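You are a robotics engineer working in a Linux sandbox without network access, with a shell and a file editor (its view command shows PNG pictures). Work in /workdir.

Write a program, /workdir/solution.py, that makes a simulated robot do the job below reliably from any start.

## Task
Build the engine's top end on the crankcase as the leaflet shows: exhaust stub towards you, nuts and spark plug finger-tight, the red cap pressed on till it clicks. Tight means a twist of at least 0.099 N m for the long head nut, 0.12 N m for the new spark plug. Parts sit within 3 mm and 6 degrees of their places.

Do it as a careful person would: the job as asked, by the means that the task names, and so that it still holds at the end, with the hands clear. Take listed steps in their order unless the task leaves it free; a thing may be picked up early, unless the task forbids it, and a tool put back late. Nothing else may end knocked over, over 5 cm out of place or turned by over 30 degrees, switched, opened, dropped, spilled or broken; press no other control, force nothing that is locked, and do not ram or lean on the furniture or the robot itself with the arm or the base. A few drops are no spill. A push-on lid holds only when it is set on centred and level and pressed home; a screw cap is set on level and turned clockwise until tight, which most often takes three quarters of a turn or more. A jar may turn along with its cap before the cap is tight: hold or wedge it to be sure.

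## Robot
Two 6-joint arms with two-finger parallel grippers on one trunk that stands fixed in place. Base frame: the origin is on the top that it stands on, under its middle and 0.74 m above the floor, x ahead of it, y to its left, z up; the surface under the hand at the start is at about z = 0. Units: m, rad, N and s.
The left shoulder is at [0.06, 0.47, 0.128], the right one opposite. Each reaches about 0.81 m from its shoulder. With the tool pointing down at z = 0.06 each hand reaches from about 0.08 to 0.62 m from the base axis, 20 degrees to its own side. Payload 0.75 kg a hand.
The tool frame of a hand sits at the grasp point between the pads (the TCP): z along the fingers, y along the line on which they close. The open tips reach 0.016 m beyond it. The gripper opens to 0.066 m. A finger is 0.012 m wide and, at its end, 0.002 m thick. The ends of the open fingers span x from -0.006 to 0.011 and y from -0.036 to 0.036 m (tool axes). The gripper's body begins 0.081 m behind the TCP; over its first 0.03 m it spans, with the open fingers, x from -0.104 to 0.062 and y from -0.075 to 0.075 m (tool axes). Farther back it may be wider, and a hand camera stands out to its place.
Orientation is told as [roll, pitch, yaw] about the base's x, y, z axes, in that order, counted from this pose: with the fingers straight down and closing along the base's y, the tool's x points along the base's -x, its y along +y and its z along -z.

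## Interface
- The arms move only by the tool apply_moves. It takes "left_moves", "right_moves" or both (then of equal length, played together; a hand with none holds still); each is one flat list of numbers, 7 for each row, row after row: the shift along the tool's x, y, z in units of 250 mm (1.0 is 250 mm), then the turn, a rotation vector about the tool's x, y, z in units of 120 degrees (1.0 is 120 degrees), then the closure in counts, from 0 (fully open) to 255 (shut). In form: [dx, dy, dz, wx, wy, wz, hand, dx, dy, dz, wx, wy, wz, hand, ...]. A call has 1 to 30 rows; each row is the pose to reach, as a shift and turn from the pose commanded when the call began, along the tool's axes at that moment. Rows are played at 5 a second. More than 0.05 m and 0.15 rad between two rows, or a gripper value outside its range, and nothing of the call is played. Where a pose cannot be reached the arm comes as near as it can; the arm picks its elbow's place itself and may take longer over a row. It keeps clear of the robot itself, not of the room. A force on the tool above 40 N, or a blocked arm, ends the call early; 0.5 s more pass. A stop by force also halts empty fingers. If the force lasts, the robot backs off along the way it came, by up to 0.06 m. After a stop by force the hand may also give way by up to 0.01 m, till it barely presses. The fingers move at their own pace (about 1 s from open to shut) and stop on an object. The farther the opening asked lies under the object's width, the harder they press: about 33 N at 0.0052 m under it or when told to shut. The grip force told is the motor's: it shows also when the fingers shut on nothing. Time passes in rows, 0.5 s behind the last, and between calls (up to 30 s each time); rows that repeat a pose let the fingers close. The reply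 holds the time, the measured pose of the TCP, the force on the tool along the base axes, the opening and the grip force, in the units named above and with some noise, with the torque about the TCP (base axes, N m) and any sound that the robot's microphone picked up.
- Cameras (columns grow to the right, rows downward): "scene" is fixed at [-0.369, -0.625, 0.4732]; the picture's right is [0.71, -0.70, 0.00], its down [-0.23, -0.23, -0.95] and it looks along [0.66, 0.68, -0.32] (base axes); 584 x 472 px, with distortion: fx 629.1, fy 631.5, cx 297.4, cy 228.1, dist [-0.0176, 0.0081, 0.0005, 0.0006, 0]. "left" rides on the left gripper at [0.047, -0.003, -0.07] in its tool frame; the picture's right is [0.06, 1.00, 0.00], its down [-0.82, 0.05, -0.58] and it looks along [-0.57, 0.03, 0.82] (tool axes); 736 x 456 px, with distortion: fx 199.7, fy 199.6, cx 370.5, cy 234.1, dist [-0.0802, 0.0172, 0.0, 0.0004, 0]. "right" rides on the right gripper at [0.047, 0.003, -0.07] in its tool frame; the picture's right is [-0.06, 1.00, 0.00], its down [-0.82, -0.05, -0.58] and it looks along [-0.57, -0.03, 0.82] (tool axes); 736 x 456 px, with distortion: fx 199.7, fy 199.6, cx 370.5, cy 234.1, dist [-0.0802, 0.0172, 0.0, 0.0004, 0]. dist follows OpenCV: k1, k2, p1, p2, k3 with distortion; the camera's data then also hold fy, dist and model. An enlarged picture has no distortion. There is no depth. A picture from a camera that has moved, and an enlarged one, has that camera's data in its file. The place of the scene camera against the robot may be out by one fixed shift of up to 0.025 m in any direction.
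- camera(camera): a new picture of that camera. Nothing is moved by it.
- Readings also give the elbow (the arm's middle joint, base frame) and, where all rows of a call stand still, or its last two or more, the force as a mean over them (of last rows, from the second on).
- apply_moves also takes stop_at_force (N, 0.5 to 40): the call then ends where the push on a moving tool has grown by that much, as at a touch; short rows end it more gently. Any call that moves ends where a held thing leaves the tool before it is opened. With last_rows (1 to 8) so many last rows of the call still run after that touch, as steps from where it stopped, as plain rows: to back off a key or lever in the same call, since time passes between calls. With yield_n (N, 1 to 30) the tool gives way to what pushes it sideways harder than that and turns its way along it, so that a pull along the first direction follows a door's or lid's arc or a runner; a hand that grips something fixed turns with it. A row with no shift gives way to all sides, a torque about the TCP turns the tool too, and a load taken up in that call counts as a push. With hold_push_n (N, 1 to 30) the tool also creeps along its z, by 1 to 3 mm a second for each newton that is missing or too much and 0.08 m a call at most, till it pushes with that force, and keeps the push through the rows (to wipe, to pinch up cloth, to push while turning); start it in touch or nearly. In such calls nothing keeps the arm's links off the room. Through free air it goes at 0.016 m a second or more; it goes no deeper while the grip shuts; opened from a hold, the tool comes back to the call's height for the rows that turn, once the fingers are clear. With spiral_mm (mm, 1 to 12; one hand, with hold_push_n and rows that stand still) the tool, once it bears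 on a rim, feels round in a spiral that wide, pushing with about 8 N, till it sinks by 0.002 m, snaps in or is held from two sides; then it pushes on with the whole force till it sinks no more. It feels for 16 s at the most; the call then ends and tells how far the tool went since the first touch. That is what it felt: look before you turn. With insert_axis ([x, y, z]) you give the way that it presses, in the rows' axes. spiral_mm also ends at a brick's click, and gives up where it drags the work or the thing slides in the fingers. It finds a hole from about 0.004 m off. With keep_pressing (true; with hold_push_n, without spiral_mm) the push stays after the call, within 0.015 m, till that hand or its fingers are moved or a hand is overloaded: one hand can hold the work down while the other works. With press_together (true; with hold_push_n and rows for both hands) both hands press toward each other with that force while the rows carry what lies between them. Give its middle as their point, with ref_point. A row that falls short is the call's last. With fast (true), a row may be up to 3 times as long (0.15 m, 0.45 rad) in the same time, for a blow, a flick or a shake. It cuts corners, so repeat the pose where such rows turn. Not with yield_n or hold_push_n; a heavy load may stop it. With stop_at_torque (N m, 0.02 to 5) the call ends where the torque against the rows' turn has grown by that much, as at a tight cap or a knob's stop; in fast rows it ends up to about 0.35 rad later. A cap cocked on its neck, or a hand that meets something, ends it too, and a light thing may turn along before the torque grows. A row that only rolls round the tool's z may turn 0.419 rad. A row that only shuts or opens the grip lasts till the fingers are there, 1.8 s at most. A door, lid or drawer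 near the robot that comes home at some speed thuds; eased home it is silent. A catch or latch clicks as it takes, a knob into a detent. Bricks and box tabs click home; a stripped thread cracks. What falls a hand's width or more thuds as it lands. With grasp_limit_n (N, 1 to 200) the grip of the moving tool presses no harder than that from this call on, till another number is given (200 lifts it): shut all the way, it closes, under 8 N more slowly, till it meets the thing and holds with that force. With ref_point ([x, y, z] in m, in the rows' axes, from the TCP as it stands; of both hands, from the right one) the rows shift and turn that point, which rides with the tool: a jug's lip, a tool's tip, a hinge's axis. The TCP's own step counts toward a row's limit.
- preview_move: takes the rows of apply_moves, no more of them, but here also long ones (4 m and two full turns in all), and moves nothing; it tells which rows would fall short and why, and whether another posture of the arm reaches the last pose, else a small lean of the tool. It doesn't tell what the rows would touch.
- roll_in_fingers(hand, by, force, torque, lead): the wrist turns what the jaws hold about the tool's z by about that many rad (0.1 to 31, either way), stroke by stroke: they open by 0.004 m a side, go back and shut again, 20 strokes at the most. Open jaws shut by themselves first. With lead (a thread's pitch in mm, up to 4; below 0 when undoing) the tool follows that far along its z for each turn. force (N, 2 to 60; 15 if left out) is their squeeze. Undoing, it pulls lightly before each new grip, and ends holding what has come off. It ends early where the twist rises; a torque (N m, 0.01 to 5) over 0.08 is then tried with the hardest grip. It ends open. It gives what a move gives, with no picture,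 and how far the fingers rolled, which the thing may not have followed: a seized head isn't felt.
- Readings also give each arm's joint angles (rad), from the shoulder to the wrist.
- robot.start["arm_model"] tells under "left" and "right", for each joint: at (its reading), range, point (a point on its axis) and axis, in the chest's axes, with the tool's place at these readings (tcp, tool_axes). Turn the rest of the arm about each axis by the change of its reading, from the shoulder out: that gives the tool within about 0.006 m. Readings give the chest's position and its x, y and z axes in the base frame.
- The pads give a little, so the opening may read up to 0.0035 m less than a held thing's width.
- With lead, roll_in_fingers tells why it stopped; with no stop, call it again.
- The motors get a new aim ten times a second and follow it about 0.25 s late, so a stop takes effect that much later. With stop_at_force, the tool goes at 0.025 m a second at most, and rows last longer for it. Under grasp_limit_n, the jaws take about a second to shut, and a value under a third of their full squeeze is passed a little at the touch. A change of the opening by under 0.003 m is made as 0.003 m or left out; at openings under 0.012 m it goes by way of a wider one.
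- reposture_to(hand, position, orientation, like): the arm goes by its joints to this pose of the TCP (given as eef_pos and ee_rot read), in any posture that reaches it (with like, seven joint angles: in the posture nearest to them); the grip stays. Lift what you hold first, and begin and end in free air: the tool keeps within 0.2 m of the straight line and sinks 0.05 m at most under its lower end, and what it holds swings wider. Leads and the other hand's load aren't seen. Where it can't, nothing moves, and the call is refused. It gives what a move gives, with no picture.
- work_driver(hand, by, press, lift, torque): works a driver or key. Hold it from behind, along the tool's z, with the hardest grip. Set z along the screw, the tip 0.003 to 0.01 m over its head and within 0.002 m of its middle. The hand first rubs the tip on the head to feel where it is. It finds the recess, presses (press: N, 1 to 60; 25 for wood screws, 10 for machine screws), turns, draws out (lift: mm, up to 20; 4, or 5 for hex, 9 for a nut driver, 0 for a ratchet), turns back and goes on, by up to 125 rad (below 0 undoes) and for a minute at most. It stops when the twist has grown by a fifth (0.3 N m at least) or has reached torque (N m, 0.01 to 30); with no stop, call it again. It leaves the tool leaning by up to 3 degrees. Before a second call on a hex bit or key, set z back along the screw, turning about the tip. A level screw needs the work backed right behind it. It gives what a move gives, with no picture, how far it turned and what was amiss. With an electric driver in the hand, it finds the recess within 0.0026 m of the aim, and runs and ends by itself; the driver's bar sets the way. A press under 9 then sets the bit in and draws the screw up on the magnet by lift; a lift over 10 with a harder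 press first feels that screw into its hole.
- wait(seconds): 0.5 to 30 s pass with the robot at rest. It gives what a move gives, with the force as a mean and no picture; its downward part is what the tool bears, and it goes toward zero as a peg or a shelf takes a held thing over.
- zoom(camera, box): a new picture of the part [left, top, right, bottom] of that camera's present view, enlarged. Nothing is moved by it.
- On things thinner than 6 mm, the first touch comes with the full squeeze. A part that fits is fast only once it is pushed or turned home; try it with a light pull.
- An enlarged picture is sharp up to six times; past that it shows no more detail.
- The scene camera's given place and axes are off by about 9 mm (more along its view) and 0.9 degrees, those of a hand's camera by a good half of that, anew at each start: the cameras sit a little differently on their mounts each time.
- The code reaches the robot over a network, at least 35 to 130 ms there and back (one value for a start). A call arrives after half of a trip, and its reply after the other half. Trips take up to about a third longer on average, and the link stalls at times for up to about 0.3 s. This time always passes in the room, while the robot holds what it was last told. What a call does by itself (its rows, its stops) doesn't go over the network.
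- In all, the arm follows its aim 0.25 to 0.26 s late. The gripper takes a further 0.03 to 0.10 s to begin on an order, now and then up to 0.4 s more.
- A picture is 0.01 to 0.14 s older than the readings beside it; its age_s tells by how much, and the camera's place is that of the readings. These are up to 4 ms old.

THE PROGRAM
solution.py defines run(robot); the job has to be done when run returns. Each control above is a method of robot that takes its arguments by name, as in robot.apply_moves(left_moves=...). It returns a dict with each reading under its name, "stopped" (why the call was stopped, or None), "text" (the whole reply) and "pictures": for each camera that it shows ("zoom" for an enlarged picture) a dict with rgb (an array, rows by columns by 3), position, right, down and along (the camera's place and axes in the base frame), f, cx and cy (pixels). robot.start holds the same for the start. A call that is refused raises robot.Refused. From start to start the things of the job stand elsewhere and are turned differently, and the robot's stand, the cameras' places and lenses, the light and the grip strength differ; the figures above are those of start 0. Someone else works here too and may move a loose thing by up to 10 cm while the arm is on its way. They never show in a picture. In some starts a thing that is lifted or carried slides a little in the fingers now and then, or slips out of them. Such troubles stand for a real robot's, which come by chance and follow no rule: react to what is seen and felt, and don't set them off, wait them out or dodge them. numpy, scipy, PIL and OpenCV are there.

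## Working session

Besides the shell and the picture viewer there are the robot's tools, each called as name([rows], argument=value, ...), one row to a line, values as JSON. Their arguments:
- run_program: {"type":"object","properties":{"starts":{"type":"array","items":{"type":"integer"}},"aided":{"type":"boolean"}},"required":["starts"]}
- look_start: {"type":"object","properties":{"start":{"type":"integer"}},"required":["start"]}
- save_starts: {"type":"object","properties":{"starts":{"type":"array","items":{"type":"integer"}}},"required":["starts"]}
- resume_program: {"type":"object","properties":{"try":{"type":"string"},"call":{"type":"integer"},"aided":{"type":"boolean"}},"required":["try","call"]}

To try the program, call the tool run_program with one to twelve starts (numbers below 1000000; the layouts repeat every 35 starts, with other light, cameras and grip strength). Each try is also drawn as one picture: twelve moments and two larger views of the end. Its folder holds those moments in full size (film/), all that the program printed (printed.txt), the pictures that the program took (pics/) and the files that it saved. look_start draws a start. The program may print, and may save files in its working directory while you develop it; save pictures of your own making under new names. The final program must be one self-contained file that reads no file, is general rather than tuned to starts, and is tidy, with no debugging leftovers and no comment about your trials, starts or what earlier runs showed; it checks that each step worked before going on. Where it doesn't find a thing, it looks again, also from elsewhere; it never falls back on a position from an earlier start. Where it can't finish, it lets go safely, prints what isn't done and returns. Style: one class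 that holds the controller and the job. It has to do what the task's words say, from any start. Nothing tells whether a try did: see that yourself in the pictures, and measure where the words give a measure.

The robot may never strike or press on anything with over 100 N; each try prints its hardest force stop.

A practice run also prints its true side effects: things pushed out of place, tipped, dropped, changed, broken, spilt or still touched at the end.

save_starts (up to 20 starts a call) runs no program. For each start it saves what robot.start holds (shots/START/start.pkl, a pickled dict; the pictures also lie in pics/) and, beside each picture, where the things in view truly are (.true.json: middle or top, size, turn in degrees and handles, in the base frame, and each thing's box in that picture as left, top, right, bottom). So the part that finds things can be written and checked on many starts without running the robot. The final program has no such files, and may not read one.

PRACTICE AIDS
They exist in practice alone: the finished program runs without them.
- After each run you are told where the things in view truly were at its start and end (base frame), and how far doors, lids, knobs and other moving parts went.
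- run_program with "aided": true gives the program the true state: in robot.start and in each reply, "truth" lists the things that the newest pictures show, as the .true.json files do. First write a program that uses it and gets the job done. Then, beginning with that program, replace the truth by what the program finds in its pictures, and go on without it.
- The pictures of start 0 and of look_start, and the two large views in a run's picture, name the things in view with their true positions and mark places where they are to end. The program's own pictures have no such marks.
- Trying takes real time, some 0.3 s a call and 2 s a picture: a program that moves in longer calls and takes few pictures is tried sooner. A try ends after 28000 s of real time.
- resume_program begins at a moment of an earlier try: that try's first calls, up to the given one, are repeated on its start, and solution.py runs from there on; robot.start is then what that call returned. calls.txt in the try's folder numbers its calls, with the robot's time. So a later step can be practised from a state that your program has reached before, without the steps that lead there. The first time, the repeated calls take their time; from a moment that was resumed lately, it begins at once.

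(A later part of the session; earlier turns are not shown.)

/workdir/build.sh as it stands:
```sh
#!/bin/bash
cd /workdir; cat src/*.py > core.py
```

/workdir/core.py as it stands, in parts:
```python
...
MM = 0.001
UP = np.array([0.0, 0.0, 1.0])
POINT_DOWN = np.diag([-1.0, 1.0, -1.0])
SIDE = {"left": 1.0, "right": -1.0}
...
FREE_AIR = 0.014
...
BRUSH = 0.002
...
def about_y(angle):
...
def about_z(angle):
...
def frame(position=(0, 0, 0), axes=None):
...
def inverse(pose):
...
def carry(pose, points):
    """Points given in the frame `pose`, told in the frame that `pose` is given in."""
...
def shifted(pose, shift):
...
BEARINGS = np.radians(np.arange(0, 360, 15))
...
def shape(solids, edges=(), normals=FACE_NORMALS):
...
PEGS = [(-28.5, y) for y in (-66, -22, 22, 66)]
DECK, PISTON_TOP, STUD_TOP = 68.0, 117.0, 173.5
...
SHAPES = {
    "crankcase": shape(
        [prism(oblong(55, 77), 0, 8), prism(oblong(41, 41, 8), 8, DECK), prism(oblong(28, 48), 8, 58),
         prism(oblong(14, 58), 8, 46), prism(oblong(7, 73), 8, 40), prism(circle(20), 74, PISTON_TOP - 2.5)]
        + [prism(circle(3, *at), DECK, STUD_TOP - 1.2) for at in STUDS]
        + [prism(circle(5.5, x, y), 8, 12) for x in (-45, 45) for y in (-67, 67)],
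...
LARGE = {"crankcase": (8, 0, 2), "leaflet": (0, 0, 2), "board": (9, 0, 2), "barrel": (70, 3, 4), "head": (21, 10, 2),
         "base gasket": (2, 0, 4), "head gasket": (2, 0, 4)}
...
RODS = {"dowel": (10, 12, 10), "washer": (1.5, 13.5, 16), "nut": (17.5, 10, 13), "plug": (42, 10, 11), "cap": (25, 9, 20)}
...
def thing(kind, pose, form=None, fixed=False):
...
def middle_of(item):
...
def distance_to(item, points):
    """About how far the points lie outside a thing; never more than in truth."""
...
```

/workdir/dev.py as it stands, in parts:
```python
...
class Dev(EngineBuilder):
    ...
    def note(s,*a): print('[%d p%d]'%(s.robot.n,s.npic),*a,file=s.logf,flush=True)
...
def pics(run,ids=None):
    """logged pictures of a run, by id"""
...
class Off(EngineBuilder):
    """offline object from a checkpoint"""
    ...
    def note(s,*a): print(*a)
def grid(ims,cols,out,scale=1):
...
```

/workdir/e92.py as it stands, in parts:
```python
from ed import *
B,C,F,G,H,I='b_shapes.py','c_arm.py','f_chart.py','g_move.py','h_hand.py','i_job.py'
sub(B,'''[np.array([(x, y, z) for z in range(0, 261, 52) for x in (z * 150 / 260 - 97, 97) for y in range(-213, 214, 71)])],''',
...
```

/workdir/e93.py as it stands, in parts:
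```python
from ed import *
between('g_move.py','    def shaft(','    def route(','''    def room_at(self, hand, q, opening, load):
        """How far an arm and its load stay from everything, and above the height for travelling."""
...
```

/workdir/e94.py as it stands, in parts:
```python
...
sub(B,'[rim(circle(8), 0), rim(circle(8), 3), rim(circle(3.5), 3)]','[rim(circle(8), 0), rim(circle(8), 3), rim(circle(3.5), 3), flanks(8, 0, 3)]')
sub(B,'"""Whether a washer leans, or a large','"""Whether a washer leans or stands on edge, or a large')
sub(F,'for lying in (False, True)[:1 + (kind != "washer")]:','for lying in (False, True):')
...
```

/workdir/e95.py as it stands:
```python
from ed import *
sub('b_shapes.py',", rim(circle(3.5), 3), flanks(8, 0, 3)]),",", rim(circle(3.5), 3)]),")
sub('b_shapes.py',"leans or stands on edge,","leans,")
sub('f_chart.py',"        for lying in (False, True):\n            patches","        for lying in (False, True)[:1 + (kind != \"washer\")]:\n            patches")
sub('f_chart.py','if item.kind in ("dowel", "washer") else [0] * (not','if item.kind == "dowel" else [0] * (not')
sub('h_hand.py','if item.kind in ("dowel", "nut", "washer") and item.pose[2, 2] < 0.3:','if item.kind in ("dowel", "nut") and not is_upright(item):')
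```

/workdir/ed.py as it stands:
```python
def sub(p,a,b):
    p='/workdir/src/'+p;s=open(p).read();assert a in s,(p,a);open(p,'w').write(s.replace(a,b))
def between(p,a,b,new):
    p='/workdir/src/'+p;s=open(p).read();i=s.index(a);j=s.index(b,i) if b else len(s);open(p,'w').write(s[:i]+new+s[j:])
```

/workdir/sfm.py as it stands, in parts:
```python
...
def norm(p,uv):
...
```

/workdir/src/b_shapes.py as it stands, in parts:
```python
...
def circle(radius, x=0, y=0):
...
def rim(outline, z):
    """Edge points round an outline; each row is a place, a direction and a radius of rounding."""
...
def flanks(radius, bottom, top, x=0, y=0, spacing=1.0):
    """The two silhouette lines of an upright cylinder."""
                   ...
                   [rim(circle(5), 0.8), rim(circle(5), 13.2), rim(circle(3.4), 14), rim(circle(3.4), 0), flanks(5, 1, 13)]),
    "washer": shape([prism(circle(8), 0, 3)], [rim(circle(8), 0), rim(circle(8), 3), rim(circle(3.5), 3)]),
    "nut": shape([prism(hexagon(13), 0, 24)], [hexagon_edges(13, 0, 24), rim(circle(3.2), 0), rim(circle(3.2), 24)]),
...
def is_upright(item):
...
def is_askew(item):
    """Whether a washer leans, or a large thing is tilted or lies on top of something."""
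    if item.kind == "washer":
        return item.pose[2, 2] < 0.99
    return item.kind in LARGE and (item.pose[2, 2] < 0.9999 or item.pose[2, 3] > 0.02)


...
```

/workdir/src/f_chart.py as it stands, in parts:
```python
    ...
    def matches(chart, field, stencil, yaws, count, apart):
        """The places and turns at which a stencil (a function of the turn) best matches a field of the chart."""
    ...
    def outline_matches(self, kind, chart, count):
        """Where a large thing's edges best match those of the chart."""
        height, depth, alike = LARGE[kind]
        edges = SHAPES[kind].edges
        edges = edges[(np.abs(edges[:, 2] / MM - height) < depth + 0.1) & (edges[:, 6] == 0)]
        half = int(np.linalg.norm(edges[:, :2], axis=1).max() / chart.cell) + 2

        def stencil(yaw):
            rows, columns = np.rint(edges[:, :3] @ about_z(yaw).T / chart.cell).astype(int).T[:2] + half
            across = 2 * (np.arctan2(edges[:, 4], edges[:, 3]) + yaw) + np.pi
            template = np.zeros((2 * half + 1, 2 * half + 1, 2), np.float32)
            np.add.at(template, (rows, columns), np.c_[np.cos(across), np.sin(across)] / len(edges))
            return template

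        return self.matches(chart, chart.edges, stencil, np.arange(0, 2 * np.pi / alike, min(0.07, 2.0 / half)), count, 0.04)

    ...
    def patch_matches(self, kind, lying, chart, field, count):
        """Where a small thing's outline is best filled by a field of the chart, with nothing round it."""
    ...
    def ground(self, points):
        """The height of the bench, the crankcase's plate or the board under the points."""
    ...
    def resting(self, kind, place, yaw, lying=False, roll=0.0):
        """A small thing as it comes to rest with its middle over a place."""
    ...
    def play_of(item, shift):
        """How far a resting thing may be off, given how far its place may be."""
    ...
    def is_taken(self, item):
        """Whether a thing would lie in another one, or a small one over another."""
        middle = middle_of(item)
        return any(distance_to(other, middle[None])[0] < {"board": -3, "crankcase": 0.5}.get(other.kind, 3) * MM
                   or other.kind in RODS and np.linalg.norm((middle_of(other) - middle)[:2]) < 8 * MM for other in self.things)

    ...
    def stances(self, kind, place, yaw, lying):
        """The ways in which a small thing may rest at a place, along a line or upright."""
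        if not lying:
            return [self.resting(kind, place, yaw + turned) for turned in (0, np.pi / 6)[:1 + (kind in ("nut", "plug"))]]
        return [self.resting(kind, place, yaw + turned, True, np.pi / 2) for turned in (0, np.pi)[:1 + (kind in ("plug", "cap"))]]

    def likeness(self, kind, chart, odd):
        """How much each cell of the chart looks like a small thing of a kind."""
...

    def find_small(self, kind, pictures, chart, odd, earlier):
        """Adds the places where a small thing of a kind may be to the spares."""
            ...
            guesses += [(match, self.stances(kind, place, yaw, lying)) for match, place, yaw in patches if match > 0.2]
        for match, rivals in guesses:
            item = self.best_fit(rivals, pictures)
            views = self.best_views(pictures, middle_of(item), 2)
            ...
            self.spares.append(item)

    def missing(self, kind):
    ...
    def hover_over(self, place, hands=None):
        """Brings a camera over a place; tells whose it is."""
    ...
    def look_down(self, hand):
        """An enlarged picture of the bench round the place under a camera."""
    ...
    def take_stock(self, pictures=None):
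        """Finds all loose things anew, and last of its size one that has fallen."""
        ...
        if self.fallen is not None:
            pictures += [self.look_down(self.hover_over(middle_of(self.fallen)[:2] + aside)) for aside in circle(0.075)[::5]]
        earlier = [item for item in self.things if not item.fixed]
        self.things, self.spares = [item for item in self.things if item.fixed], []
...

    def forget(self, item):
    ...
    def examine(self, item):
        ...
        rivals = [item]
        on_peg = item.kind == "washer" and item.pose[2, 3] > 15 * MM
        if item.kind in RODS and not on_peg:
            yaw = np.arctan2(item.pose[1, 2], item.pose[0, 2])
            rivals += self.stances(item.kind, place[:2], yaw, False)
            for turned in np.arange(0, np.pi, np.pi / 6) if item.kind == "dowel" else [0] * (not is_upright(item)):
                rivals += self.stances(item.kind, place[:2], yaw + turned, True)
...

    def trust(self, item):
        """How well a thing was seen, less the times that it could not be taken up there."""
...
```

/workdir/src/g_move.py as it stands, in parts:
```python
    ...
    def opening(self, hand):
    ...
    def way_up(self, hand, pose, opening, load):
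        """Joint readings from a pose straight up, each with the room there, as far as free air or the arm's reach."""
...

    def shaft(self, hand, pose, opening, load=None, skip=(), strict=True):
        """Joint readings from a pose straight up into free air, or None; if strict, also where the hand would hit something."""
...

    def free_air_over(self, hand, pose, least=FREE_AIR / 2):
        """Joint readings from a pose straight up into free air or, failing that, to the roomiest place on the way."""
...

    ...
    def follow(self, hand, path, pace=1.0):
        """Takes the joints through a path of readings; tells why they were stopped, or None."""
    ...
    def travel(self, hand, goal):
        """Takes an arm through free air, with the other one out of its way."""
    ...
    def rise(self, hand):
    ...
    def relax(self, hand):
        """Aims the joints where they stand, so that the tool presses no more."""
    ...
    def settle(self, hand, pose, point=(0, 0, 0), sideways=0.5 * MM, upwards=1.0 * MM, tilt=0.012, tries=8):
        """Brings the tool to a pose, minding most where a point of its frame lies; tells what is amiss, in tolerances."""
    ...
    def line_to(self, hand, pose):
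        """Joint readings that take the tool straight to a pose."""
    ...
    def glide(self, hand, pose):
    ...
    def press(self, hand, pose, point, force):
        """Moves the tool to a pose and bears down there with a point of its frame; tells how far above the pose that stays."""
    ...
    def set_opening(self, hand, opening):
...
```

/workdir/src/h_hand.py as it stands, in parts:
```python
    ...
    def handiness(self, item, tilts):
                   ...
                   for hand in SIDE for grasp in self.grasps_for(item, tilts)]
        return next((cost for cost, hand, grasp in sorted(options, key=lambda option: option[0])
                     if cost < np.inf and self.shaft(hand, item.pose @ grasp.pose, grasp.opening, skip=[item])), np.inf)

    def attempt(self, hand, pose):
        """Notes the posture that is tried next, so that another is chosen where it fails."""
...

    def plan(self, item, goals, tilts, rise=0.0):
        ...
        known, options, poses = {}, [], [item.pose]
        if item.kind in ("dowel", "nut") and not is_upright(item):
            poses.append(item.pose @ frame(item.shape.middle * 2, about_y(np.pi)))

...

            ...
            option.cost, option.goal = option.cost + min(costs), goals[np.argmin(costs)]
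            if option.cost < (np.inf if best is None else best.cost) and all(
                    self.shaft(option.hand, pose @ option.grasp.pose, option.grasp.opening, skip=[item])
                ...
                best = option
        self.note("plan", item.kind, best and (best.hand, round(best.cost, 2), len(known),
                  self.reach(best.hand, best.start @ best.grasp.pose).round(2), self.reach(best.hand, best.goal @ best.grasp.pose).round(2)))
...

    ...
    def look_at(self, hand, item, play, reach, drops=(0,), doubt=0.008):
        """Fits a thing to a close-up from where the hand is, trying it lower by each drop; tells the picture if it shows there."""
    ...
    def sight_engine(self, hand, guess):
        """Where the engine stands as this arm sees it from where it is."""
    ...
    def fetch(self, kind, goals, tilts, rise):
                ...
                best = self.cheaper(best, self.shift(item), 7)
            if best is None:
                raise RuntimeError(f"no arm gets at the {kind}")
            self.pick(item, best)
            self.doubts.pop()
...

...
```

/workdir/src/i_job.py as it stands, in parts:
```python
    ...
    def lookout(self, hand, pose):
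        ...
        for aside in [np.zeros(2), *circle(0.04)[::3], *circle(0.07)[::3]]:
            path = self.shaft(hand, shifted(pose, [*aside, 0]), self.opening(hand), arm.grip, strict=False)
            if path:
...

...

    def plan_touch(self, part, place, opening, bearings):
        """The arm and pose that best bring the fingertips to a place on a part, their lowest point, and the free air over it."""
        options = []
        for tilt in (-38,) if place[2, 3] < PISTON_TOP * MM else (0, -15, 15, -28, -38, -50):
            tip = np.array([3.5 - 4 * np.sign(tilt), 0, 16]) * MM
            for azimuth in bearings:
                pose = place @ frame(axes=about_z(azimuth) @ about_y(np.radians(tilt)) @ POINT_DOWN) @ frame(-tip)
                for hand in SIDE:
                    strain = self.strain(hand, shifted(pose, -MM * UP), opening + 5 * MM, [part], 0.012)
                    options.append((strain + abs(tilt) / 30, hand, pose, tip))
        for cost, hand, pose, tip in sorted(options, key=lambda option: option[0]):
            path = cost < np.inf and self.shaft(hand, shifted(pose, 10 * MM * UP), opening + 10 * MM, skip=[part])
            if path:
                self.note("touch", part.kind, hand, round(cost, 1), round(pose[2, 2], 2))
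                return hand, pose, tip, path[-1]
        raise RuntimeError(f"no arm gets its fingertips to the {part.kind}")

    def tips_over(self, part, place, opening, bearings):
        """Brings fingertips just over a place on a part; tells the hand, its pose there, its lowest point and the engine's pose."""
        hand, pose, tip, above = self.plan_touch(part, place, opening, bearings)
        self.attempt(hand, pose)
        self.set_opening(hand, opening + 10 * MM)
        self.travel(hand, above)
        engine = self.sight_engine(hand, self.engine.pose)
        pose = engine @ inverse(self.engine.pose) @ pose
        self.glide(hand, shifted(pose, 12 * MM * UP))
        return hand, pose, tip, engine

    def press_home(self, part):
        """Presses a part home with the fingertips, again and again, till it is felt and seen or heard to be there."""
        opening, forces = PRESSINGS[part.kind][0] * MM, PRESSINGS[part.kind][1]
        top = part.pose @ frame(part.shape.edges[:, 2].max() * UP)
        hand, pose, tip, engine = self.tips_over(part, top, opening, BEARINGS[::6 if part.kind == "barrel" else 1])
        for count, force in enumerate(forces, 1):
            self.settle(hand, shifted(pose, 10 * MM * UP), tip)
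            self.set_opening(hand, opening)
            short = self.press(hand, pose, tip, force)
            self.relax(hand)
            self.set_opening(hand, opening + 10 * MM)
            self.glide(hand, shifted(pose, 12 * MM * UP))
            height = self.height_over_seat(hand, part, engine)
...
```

View /workdir/v/a.png

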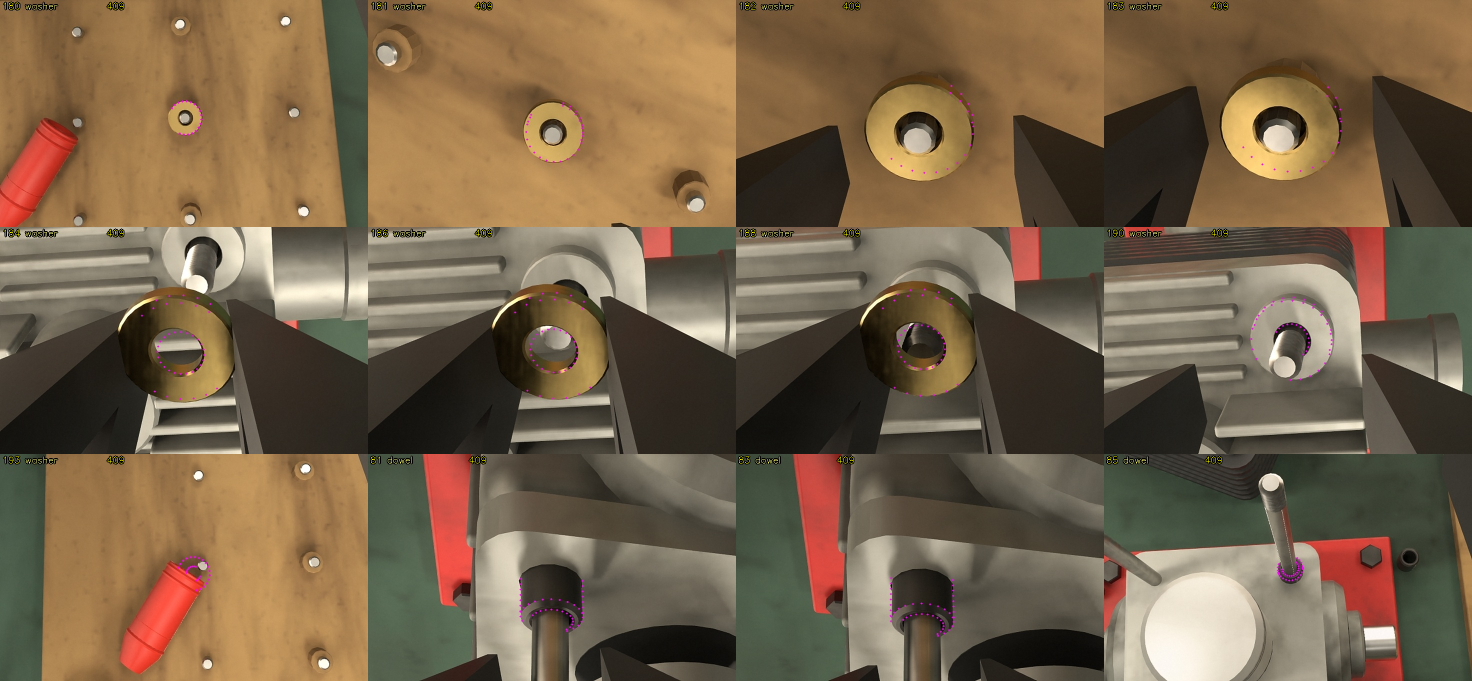

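```bash
cd /workdir && grep -n "shaft(" src/*.py && cat > e96.py <<'E'
from ed import *
between('g_move.py','    def shaft(self','    def free_air_over','''    def shaft(self, hand, pose, opening, load=None):
        """Joint readings from a pose straight up into free air, or None."""
        way = list(self.way_up(hand, pose, opening, load))
        return [q for q, _ in way] if way and way[-1][1] > FREE_AIR else None

    def squeeze(self, hand, pose, opening, skip):
        """How narrowly an empty hand passes other things on its way straight down to a pose; infinite where it does not."""
        gaps = np.array([self.gaps(hand, q, opening, skip=skip).min() for q in self.shaft(hand, pose, opening) or []])
        if not len(gaps) or gaps.min() < np.clip(gaps[0] - 0.3 * MM, -BRUSH, 0):
            return np.inf
        return 12 * np.exp(-gaps[3:] / (3 * MM)).max(initial=0)

''')
between('h_hand.py','        return next((cost for cost, hand, grasp in sorted(options','    def attempt','''        least = np.inf
        for cost, hand, grasp in sorted(options, key=lambda option: option[0]):
            if cost < least - 0.5:
                least = min(least, cost + self.squeeze(hand, item.pose @ grasp.pose, grasp.opening, [item]))
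        return least

''')
between('h_hand.py','            if option.cost < (np.inf if best is None else best.cost) and all(','        self.note("plan"','''            limit = np.inf if best is None else best.cost
            if option.cost < limit:
                down = [self.squeeze(option.hand, pose @ option.grasp.pose, option.grasp.opening, [item])
                        for pose in (option.start, option.goal)]
                option.cost += down[0]
                if option.cost < limit and down[1] < np.inf:
                    best = option
''')
sub('i_job.py','self.opening(hand), arm.grip, strict=False)','self.opening(hand), arm.grip)')
between('i_job.py','    def plan_touch','    def press_home','''    def plan_touch(self, part, place, opening, bearings):
        """The arm and pose that best bring the fingertips to a place on a part, and their lowest point."""
        options = []
        for tilt in (-38,) if part.fixed and place[2, 3] < PISTON_TOP * MM else (0, -15, 15, -28, -38, -50):
            tip = np.array([3.5 - 4 * np.sign(tilt), 0, 16]) * MM
            for azimuth in bearings:
                pose = place @ frame(axes=about_z(azimuth) @ about_y(np.radians(tilt)) @ POINT_DOWN) @ frame(-tip)
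                for hand in SIDE:
                    strain = self.strain(hand, shifted(pose, -MM * UP), opening + 5 * MM, [part], 0.012)
                    options.append((strain + abs(tilt) / 30, hand, pose, tip))
        for cost, hand, pose, tip in sorted(options, key=lambda option: option[0]):
            if cost < np.inf and self.squeeze(hand, shifted(pose, 10 * MM * UP), opening + 10 * MM, [part]) < np.inf:
                self.note("touch", part.kind, hand, round(cost, 1), round(pose[2, 2], 2))
                return hand, pose, tip
        raise RuntimeError(f"no arm gets its fingertips to the {part.kind}")

    def tips_over(self, part, place, opening, bearings):
        """Brings fingertips just over a place on a part; tells the hand, its pose there, its lowest point and the engine's pose."""
        hand, pose, tip = self.plan_touch(part, place, opening, bearings)
        self.attempt(hand, pose)
        self.set_opening(hand, opening + 10 * MM)
        self.travel(hand, self.shaft(hand, shifted(pose, 10 * MM * UP), opening + 10 * MM)[-1])
        engine = self.engine.pose
        if part.fixed:
            engine = self.sight_engine(hand, engine)
            pose = engine @ inverse(self.engine.pose) @ pose
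        else:
            before = middle_of(part)
            self.look_at(hand, part, self.play_of(part, 3), 7 * MM)
            pose = shifted(pose, middle_of(part) - before)
        self.glide(hand, shifted(pose, 12 * MM * UP))
        return hand, pose, tip, engine

    def rake(self, item):
        """Drags a small thing that has fallen too near the engine out into the open under the shut fingertips."""
        def room(way):
            track = middle_of(item) + np.outer(np.linspace(0.2, 1, 5), way) + 3 * MM * UP
            gaps = np.min([distance_to(other, track) for other in self.things if other is not item], 0)
            strains = [self.strain(hand, shifted(pose, share * way + 4 * MM * UP), 0, [item]) for share in (0.3, 0.6, 1)]
            return np.minimum(gaps, 0.03).sum() + 10 * min(gaps.min(), 0) - MM * max(strains)

        top = frame([*middle_of(item)[:2], carry(item.pose, item.shape.points)[:, 2].max()])
        hand, pose, tip, _ = self.tips_over(item, top, 0, BEARINGS)
        way = max((about_z(bearing) @ [0.05, 0, 0] for bearing in BEARINGS), key=room)
        self.note("rake", way.round(3), room(way))
        self.set_opening(hand, 0)
        self.settle(hand, shifted(pose, 7 * MM * UP), tip, sideways=1 * MM, upwards=2 * MM)
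        self.press(hand, pose, tip, 3)
        self.follow(hand, self.line_to(hand, shifted(pose, way - 5 * MM * UP)), 0.1)
        self.relax(hand)
        self.forget(item)
        self.rise(hand)

''')
sub('h_hand.py','''            if best is None:
                raise RuntimeError(f"no arm gets at the {kind}")
''','''            cornered = kind in RODS and item.pose[2, 3] < 0.018 and np.linalg.norm(middle_of(item) - self.engine.pose[:3, 3]) < 0.13
            if cornered and (best is None or best.cost > 14 and self.trust(item) < item.merit - 0.3):
                self.rake(item)
                continue
            if best is None:
                raise RuntimeError(f"no arm gets at the {kind}")
''')
between('f_chart.py','    def find_small','        for match, rivals in guesses','''    def perches(self, pictures):
        """The places off the ground where a washer may lie: on the board's pegs and, once one has fallen, on the head's fins."""
        places = []
        for item in self.things:
            if item.kind == "board":
                places += [item.pose @ frame(np.array([*peg, 19]) * MM) for peg in PEGS]
            for level in (17, 30) if item.kind == "head" and item.fixed else ():
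                chart = self.chart(pictures, 1 * MM, item.pose[2, 3] + (level + 3) * MM)
                local = np.abs(carry(inverse(item.pose), chart.grid)[..., :2]) / MM
                on_fins = (local.max(-1) < 48) & (local[..., 1] < 24 if level > 20 else local[..., 1] > 15)
                brass = np.float32(np.clip(chart.colours @ [2, 0, -2] - 0.4, 0, 1) * on_fins)
                places += [frame([*place, item.pose[2, 3] + level * MM])
                           for match, place, _ in self.patch_matches("washer", False, chart, brass, 4) if match > 0.3]
        return places

    def find_small(self, kind, pictures, chart, odd, earlier):
        """Adds the places where a small thing of a kind may be to the spares."""
        field = self.likeness(kind, chart, odd)
        perches = self.perches(pictures) if kind == "washer" else []
        guesses = [(0.5, [thing(kind, pose)]) for pose in perches]
        guesses += [(0.4, [thing(kind, item.pose)]) for item in earlier if item.kind == kind]
        for lying in (False, True)[:1 + (kind != "washer")]:
            patches = self.patch_matches(kind, lying, chart, field, self.missing(kind) + 4 + 10 * (kind == "washer"))
            guesses += [(match, self.stances(kind, place, yaw, lying)) for match, place, yaw in patches
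                        if match > 0.2 and all(np.linalg.norm(place - perch[:2, 3]) > 0.011 for perch in perches)]
''')
sub('f_chart.py','{"board": -3, "crankcase": 0.5}.get(other.kind, 3)','{"board": -3, "crankcase": 0.5, "head": -1}.get(other.kind, 3)')
sub('f_chart.py',"on the board's pegs and, once one has fallen, on the head's fins.","on the board's pegs and on the fins of the fitted head.")
sub('f_chart.py',"on_peg = item.kind","perched = item.kind")
sub('f_chart.py',"not on_peg","not perched")
E
PYTHONPATH=. python e96.py && ./build.sh && python strip.py && cat > an94.py <<'E'
from dev import *
import sys
run=sys.argv[1];b=Off(run,sys.argv[2]);P=pics(run,range(int(sys.argv[3]),int(sys.argv[4])+1));P=list(P.values())
b.note=lambda *a: print(*a) if a[0]!='colour' and (a[0]!='  found' or a[1]=='washer') else None
print(b.engine.pose[:3,3]);t=time.time();b.take_stock(P);print(time.time()-t)
E
for r in 041_start235 042_start238 043_start241; do python an94.py $r t11 2 19 | head -9; done
```

```text
src/g_move.py:64:    def shaft(self, hand, pose, opening, load=None, skip=(), strict=True):
src/h_hand.py:65:                     if cost < np.inf and self.shaft(hand, item.pose @ grasp.pose, grasp.opening, skip=[item])), np.inf)
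src/h_hand.py:96:                    self.shaft(option.hand, pose @ option.grasp.pose, option.grasp.opening, skip=[item])
src/i_job.py:8:            path = self.shaft(hand, shifted(pose, [*aside, 0]), self.opening(hand), arm.grip, strict=False)
src/i_job.py:164:            path = cost < np.inf and self.shaft(hand, shifted(pose, 10 * MM * UP), opening + 10 * MM, skip=[part])
lines 2372 longest 133 classes ['EngineBuilder']
unknown set()
unknown attrs set()
[0.245  0.1166 0.    ]
board 0.83 0.53 [ 0.2884 -0.0818  0.    ]
  found washer True 1.05 0.65 True [0.4267 0.0969 0.0017]
  found washer True 0.77 0.4 True [0.4575 0.2549 0.0015]
  found washer True 0.68 0.43 True [0.2371 0.0852 0.1587]
  found washer True 0.6 0.35 True [ 0.2576 -0.1466  0.0205]
  found washer False 0.54 0.29 True [0.286  0.075  0.1598]
  found washer False 0.5 0.25 True [ 0.2589 -0.1054  0.02  ]
  found washer False 0.49 0.29 True [ 0.2587 -0.0617  0.0106]
[0.2452 0.0215 0.    ]
board 0.8 0.58 [ 0.2893 -0.1787  0.    ]
  found washer True 0.87 0.45 True [0.1481 0.0911 0.0015]
  found washer True 0.79 0.39 True [0.3188 0.0336 0.0015]
  found washer True 0.55 0.3 True [ 0.2593 -0.1123  0.0205]
  found washer True 0.54 0.29 True [ 0.212  -0.023   0.1598]
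  found washer False 0.5 0.25 True [ 0.2616 -0.2442  0.0205]
  found washer False 0.49 0.24 True [ 0.2628 -0.0231  0.16  ]
  found washer False 0.49 0.28 True [0.1121 0.1258 0.0019]
[ 0.2927 -0.0284  0.    ]
board 0.81 0.52 [ 0.3547 -0.2304  0.    ]
  found washer True 1.08 0.77 True [ 0.5065 -0.0527  0.0015]
  found washer True 0.99 0.61 True [0.2533 0.1067 0.0026]
  found washer True 0.97 0.72 True [ 0.2815 -0.0508  0.1595]
  found washer True 0.85 0.68 True [0.3043 0.0363 0.0103]
  found washer False 0.56 0.31 True [ 0.3222 -0.1647  0.0205]
  found washer False 0.55 0.3 True [ 0.3279 -0.2971  0.0203]
  found washer False 0.52 0.32 True [ 0.328  -0.2973  0.0203]
```

```bash
cd /workdir && cat > e97.py <<'E'
from ed import *
sub('b_shapes.py',", rim(circle(3.5), 3)]),",", rim(circle(3.5), 3), flanks(8, 0, 3)]),")
sub('b_shapes.py',"Whether a washer leans,","Whether a washer leans or stands on edge,")
sub('f_chart.py',"        for lying in (False, True)[:1 + (kind != \"washer\")]:\n            patches","        for lying in (False, True):\n            patches")
sub('f_chart.py','if item.kind == "dowel" else [0] * (not','if item.kind in ("dowel", "washer") else [0] * (not')
sub('h_hand.py','if item.kind in ("dowel", "nut") and not is_upright(item):','if item.kind in ("dowel", "nut", "washer") and item.pose[2, 2] < 0.3:')
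sub('f_chart.py','''        return [self.resting(kind, place, yaw + turned, True, np.pi / 2)''','''        if kind == "washer" and np.ptp(self.ground(np.pad(place + circle(0.01), ((0, 0), (0, 1))))) > 0:
            return []
        return [self.resting(kind, place, yaw + turned, True, np.pi / 2)''')
sub('f_chart.py','"""The ways in which a small thing may rest at a place, along a line or upright."""','"""The ways in which a small thing may rest at a place, upright or along a line; a step is no washer on edge."""')
sub('f_chart.py','        for match, rivals in guesses:\n','        for match, rivals in filter(lambda guess: guess[1], guesses):\n')
E
PYTHONPATH=. python e97.py && ./build.sh && for r in 041_start235 042_start238 043_start241; do python an94.py $r t11 2 19 | head -9; done; cat > an95.py <<'E'
from dev import *
ims=[]
for run in ('041_start235','042_start238','043_start241'):
    b=Off(run,'t11');P=list(pics(run,range(2,20)).values());h=[t for t in b.things if t.kind=='head'][0]
    for level in (17,30):
        c=b.chart(P,MM,h.pose[2,3]+(level+3)*MM);i,j=np.rint((h.pose[:2,3]-c.grid[0,0,:2])/MM).astype(int)
        C=c.colours[i-60:i+60,j-60:j+60];ims+=[np.uint8(np.clip(np.exp(C)*50,0,255)),np.uint8(np.clip(C@[2,0,-2]-.4,0,1)*255)]
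grid(ims,4,'v/a.png',2.5)
E
python an95.py
```

```text
[0.245  0.1166 0.    ]
board 0.83 0.53 [ 0.2884 -0.0818  0.    ]
  found washer True 1.2 0.78 True [0.0887 0.1122 0.0081]
  found washer True 1.06 0.66 True [0.4266 0.097  0.0016]
  found washer True 0.76 0.4 True [0.4574 0.2549 0.0015]
  found washer True 0.68 0.43 True [0.2369 0.0854 0.1583]
  found washer False 0.6 0.35 True [ 0.2576 -0.1466  0.0205]
  found washer False 0.54 0.34 True [ 0.2575 -0.1467  0.0204]
  found washer False 0.54 0.29 True [0.286  0.075  0.1598]
[0.2452 0.0215 0.    ]
board 0.8 0.58 [ 0.2893 -0.1787  0.    ]
  found washer True 1.03 0.62 True [0.1096 0.1242 0.0081]
  found washer True 0.87 0.46 True [0.1481 0.091  0.0015]
  found washer True 0.77 0.5 True [ 0.3747 -0.2527  0.017 ]
  found washer True 0.76 0.37 True [0.3188 0.0336 0.0015]
  found washer False 0.57 0.57 True [0.1526 0.6    0.0081]
  found washer False 0.55 0.3 True [ 0.263  -0.0209  0.16  ]
  found washer False 0.54 0.29 True [ 0.212  -0.023   0.1598]
[ 0.2927 -0.0284  0.    ]
board 0.81 0.52 [ 0.3547 -0.2304  0.    ]
  found washer True 1.07 0.76 True [ 0.5065 -0.0527  0.0015]
  found washer True 0.98 0.6 True [0.2533 0.1067 0.0026]
  found washer True 0.92 0.67 True [ 0.2815 -0.0507  0.1594]
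  found washer True 0.83 0.65 True [0.3042 0.0363 0.0103]
  found washer False 0.56 0.31 True [ 0.3222 -0.1647  0.0205]
  found washer False 0.56 0.31 True [ 0.3279 -0.2972  0.0203]
  found washer False 0.52 0.27 True [ 0.328  -0.2535  0.0205]
```

View /workdir/v/a.png

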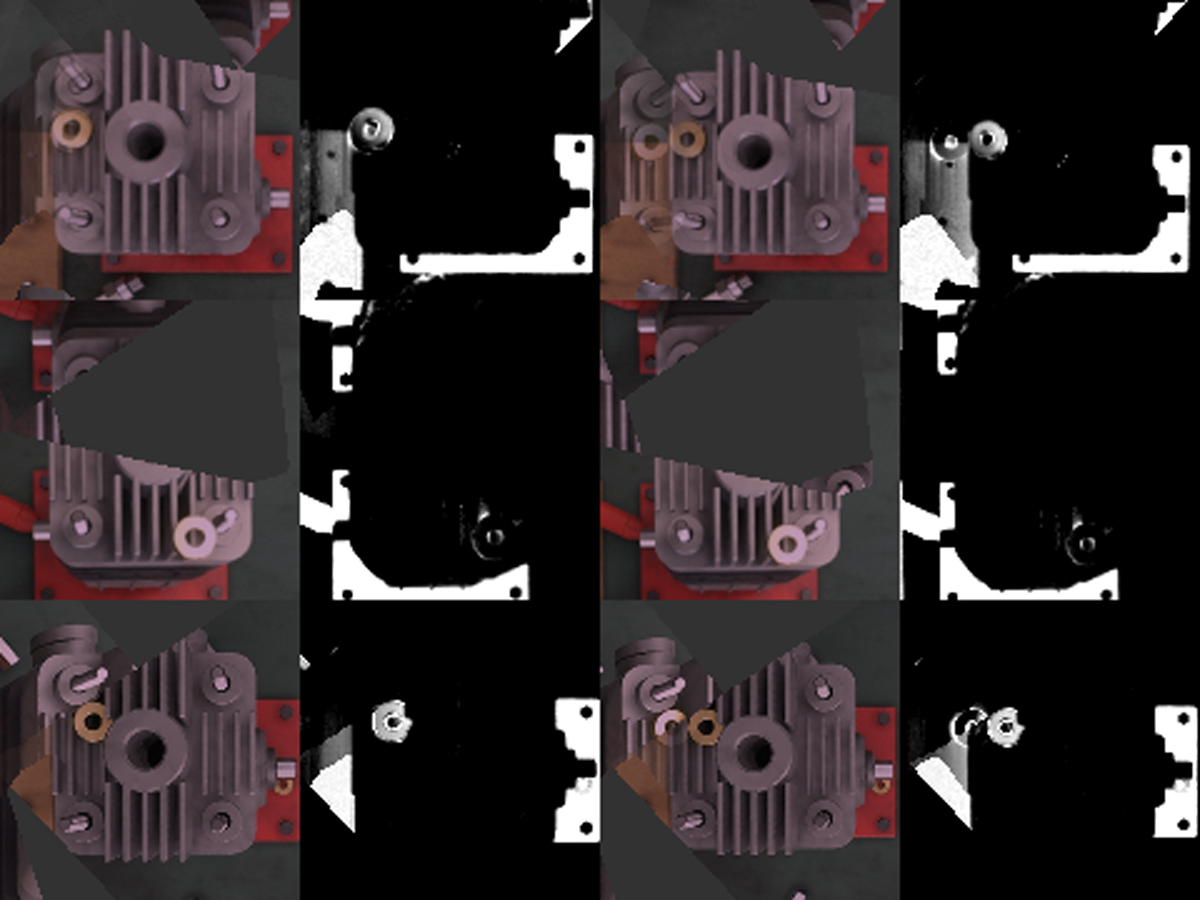

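```bash
cd /workdir && cat > e98.py <<'E'
from ed import *
between('f_chart.py','                local = np.abs(carry(inverse(item.pose), chart.grid)','        return places','''                chart.edges *= np.linalg.norm(chart.grid - item.pose[:3, 3], axis=-1, keepdims=True) < 0.07
                for match, place, _ in self.outline_matches("washer", chart, 8):
                    pose = frame([*place, item.pose[2, 3] + level * MM])
                    x, y, _ = np.abs(carry(inverse(item.pose), pose[:3, 3])) / MM
                    free = max(x, y) < 42 and np.hypot(x - 28, y - 28) > 9 and np.hypot(x, y) > 7
                    self.note("perch", level, round(match, 2), round(x), round(y), free)
                    if match > 0.25 and free and (y < 19) == (level > 20):
                        places.append(pose)
''')
sub('f_chart.py','''        """Where a large thing's edges best match those of the chart."""
        height, depth, alike = LARGE[kind]''','''        """Where a level thing's edges best match those of the chart."""
        height, depth, alike = (3, 0, 100) if kind == "washer" else LARGE[kind]''')
sub('f_chart.py','''        return self.matches(chart, chart.edges, stencil, np.arange(0, 2 * np.pi / alike, min(0.07, 2.0 / half)), count, 0.04)''','''        yaws = np.arange(0, 2 * np.pi / alike, min(0.07, 2.0 / half))
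        return self.matches(chart, chart.edges, stencil, yaws, count, min(0.04, SHAPES[kind].radius))''')
sub('f_chart.py','''            pictures += [self.look_down(self.hover_over(middle_of(self.fallen)[:2] + aside)) for aside in circle(0.075)[::5]]''','''            pictures += [self.look_down(self.hover_over(middle_of(self.fallen)[:2] + aside))
                         for aside in [np.zeros(2), *circle(0.075)[::5]]]''')
E
PYTHONPATH=. python e98.py && ./build.sh && for r in 041_start235 042_start238 043_start241; do python an94.py $r t11 2 19 | grep -v "False$" | head -16; done
```

```text
[0.245  0.1166 0.    ]
board 0.83 0.53 [ 0.2884 -0.0818  0.    ]
perch 17 0.67 9 32 True
perch 30 0.51 4 40 True
perch 30 0.51 5 26 True
  found washer True 1.2 0.78 True [0.0887 0.1122 0.0081]
  found washer True 1.06 0.66 True [0.4266 0.097  0.0016]
  found washer True 0.76 0.4 True [0.4574 0.2549 0.0015]
  found washer True 0.67 0.42 True [0.2369 0.0854 0.1583]
  found washer False 0.6 0.35 True [ 0.2576 -0.1466  0.0205]
  found washer False 0.54 0.34 True [ 0.2575 -0.1467  0.0204]
  found washer False 0.49 0.24 True [ 0.26   -0.0596  0.0202]
  found washer False 0.48 0.28 True [ 0.2589 -0.0615  0.0108]
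  found washer False 0.47 0.22 True [ 0.2609 -0.1034  0.0202]
  found washer False 0.43 0.23 True [ 0.2581 -0.1053  0.0206]
  found washer False 0.43 0.18 True [ 0.2619 -0.0139  0.0204]
[0.2452 0.0215 0.    ]
board 0.8 0.58 [ 0.2893 -0.1787  0.    ]
perch 17 0.58 34 17 True
perch 17 0.22 17 24 True
perch 30 0.63 37 14 True
perch 30 0.2 21 21 True
perch 30 0.19 15 37 True
perch 30 0.19 36 41 True
perch 30 0.18 23 8 True
perch 30 0.17 41 4 True
  found washer True 1.03 0.62 True [0.1096 0.1242 0.0081]
  found washer True 0.87 0.46 True [0.1481 0.091  0.0015]
  found washer True 0.77 0.5 True [ 0.3747 -0.2527  0.017 ]
  found washer True 0.76 0.37 True [0.3188 0.0336 0.0015]
  found washer False 0.57 0.62 True [0.2823 0.0358 0.1724]
  found washer False 0.57 0.57 True [0.1526 0.6    0.0081]
[ 0.2927 -0.0284  0.    ]
board 0.81 0.52 [ 0.3547 -0.2304  0.    ]
perch 17 0.61 12 23 True
perch 30 0.51 10 18 True
perch 30 0.36 9 31 True
perch 30 0.24 24 38 True
  found washer True 1.07 0.76 True [ 0.5065 -0.0527  0.0015]
  found washer True 0.98 0.6 True [0.2533 0.1067 0.0026]
  found washer True 0.92 0.67 True [ 0.2814 -0.0507  0.1594]
  found washer True 0.83 0.65 True [0.3042 0.0363 0.0103]
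  found washer False 0.56 0.31 True [ 0.3222 -0.1647  0.0205]
  found washer False 0.56 0.31 True [ 0.3279 -0.2972  0.0203]
  found washer False 0.52 0.27 True [ 0.328  -0.2535  0.0205]
  found washer False 0.51 0.31 True [ 0.3279 -0.2973  0.0204]
  found washer False 0.51 0.31 True [ 0.3265 -0.254   0.0212]
  found washer False 0.47 0.22 True [ 0.3261 -0.2083  0.0205]
```

```bash
cd /workdir && ls && cat solution.py && cat res.py && cat full.py && wc -l src/*.py && ls runs | tail -30
```

```text
__pycache__
agg.py
an1.py
an10.py
an11.py
an12.py
an13.py
an14.py
an15.py
an16.py
an17.py
an18.py
an19.py
an2.py
an20.py
an21.py
an22.py
an23.py
an24.py
an25.py
an26.py
an27.py
an28.py
an29.py
an3.py
an30.py
an31.py
an32.py
an33.py
an34.py
an35.py
an36.py
an37.py
an38.py
an4.py
an40.py
an41.py
an42.py
an43.py
an44.py
an45.py
an46.py
an47.py
an48.py
an49.py
an5.py
an50.py
an51.py
an52.py
an53.py
an54.py
an55.py
an56.py
an57.py
an58.py
an59.py
an6.py
an60.py
an61.py
an62.py
an63.py
an64.py
an65.py
an66.py
an7.py
an70.py
an71.py
an72.py
an73.py
an74.py
an75.py
an76.py
an77.py
an78.py
an79.py
an8.py
an80.py
an81.py
an82.py
an83.py
an84.py
an85.py
an86.py
an87.py
an88.py
an89.py
an9.py
an90.py
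an91.py
an92.py
an93.py
an94.py
an95.py
ba.py
backup
build.sh
cal.py
core.py
dev.py
dlib.py
drop.py
e1.py
e10.py
e11.py
e12.py
e13.py
e2.py
e3.py
e4.py
e5.py
e6.py
e7.py
e8.py
e9.py
e90.py
e91.py
e92.py
e93.py
e94.py
e95.py
e96.py
e97.py
e98.py
ed.py
exp.py
fin.py
final.py
full.py
judge.py
lay.py
lg.sh
mont.py
ms.py
off.py
pics
rep.py
res.py
rg.sh
runs
sfm.py
sh.py
shots
solution.py
src
start0
strip.py
t0.py
tr.py
v
import sys
sys.path.insert(0, '/workdir')
from full import whole
def run(robot):
    whole(robot)
from full import *
def resume(robot,state,order,check=(),cls=Full):
    """order: step indices to do; check: steps whose part is believed to be on"""
    b=cls(robot,state);b.troubles=(RuntimeError,ValueError,cv2.error,robot.Refused);b.wall=[carry(t.pose,t.shape.points)[:,0].max()-.02 for t in b.things if t.kind=='leaflet'][0]
    b.note('resumed',[(h,(b.told_joints(h)-joints_at(h,b.arms[h].aim)).round(3)) for h in SIDE])
    try:
        for h in SIDE: b.relax(h)
        for k in order:
            kind,seat,clear=STEPS[k];step=Record(kind=kind,seat=np.array(seat)*MM,clear=clear*MM,part=None,nudges=0,torque=0.,done=False)
            if k in check: step.part=min((t for t in b.things if t.fixed and t.kind==kind),key=lambda t:np.linalg.norm(t.pose[:3,3]-carry(b.engine.pose,step.seat)))
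            b.note('==== STEP',k,kind);b.persist(b.do_step,step)
    except Exception: b.note(traceback.format_exc());print('CRASH')
    b.robot.camera(camera='scene');b.note('END t',b.reading['t']);b.done()
from dev import *
import resource
class Full(Dev):
    LIMIT=12000
    def get_ready(s):
        super().get_ready();s.checkpoint('ready')
    def do_step(s,step):
        s.nstep=getattr(s,'nstep',0)+1;s.step=step
        s.note('TRY',step.kind,'t',s.reading['t'],'real',round(time.time()-s.t0),'cpu',round(time.process_time()))
        s.checkpoint('t%d'%s.nstep)
        if time.time()-s.t0>s.LIMIT: raise RuntimeError('time')
        super().do_step(step)
def whole(robot):
    b=Full(robot)
    try: b.build()
    except Exception: b.note(traceback.format_exc());print('CRASH')
    b.robot.camera(camera='scene');b.note('END t',b.reading['t'],'real',round(time.time()-b.t0),'cpu',round(time.process_time()),'rss',resource.getrusage(0).ru_maxrss//1024);b.done()
   156 src/a_head.py
   250 src/b_shapes.py
   165 src/c_arm.py
   153 src/d_calib.py
    81 src/e_sight.py
   538 src/f_chart.py
   243 src/g_move.py
   368 src/h_hand.py
   469 src/i_job.py
  2423 total
036_start236
036_start238
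036_start239
036_start241
037_start290
037_start293
037_start296
037_start299
037_start300
037_start301
037_start303
037_start307
037_start312
037_start313
038_start235
039_start238
040_start241
041_start235
042_start238
043_start241
044_start293
044_start299
044_start300
044_start402
044_start404
044_start406
044_start407
044_start409
044_start411
044_start414
```

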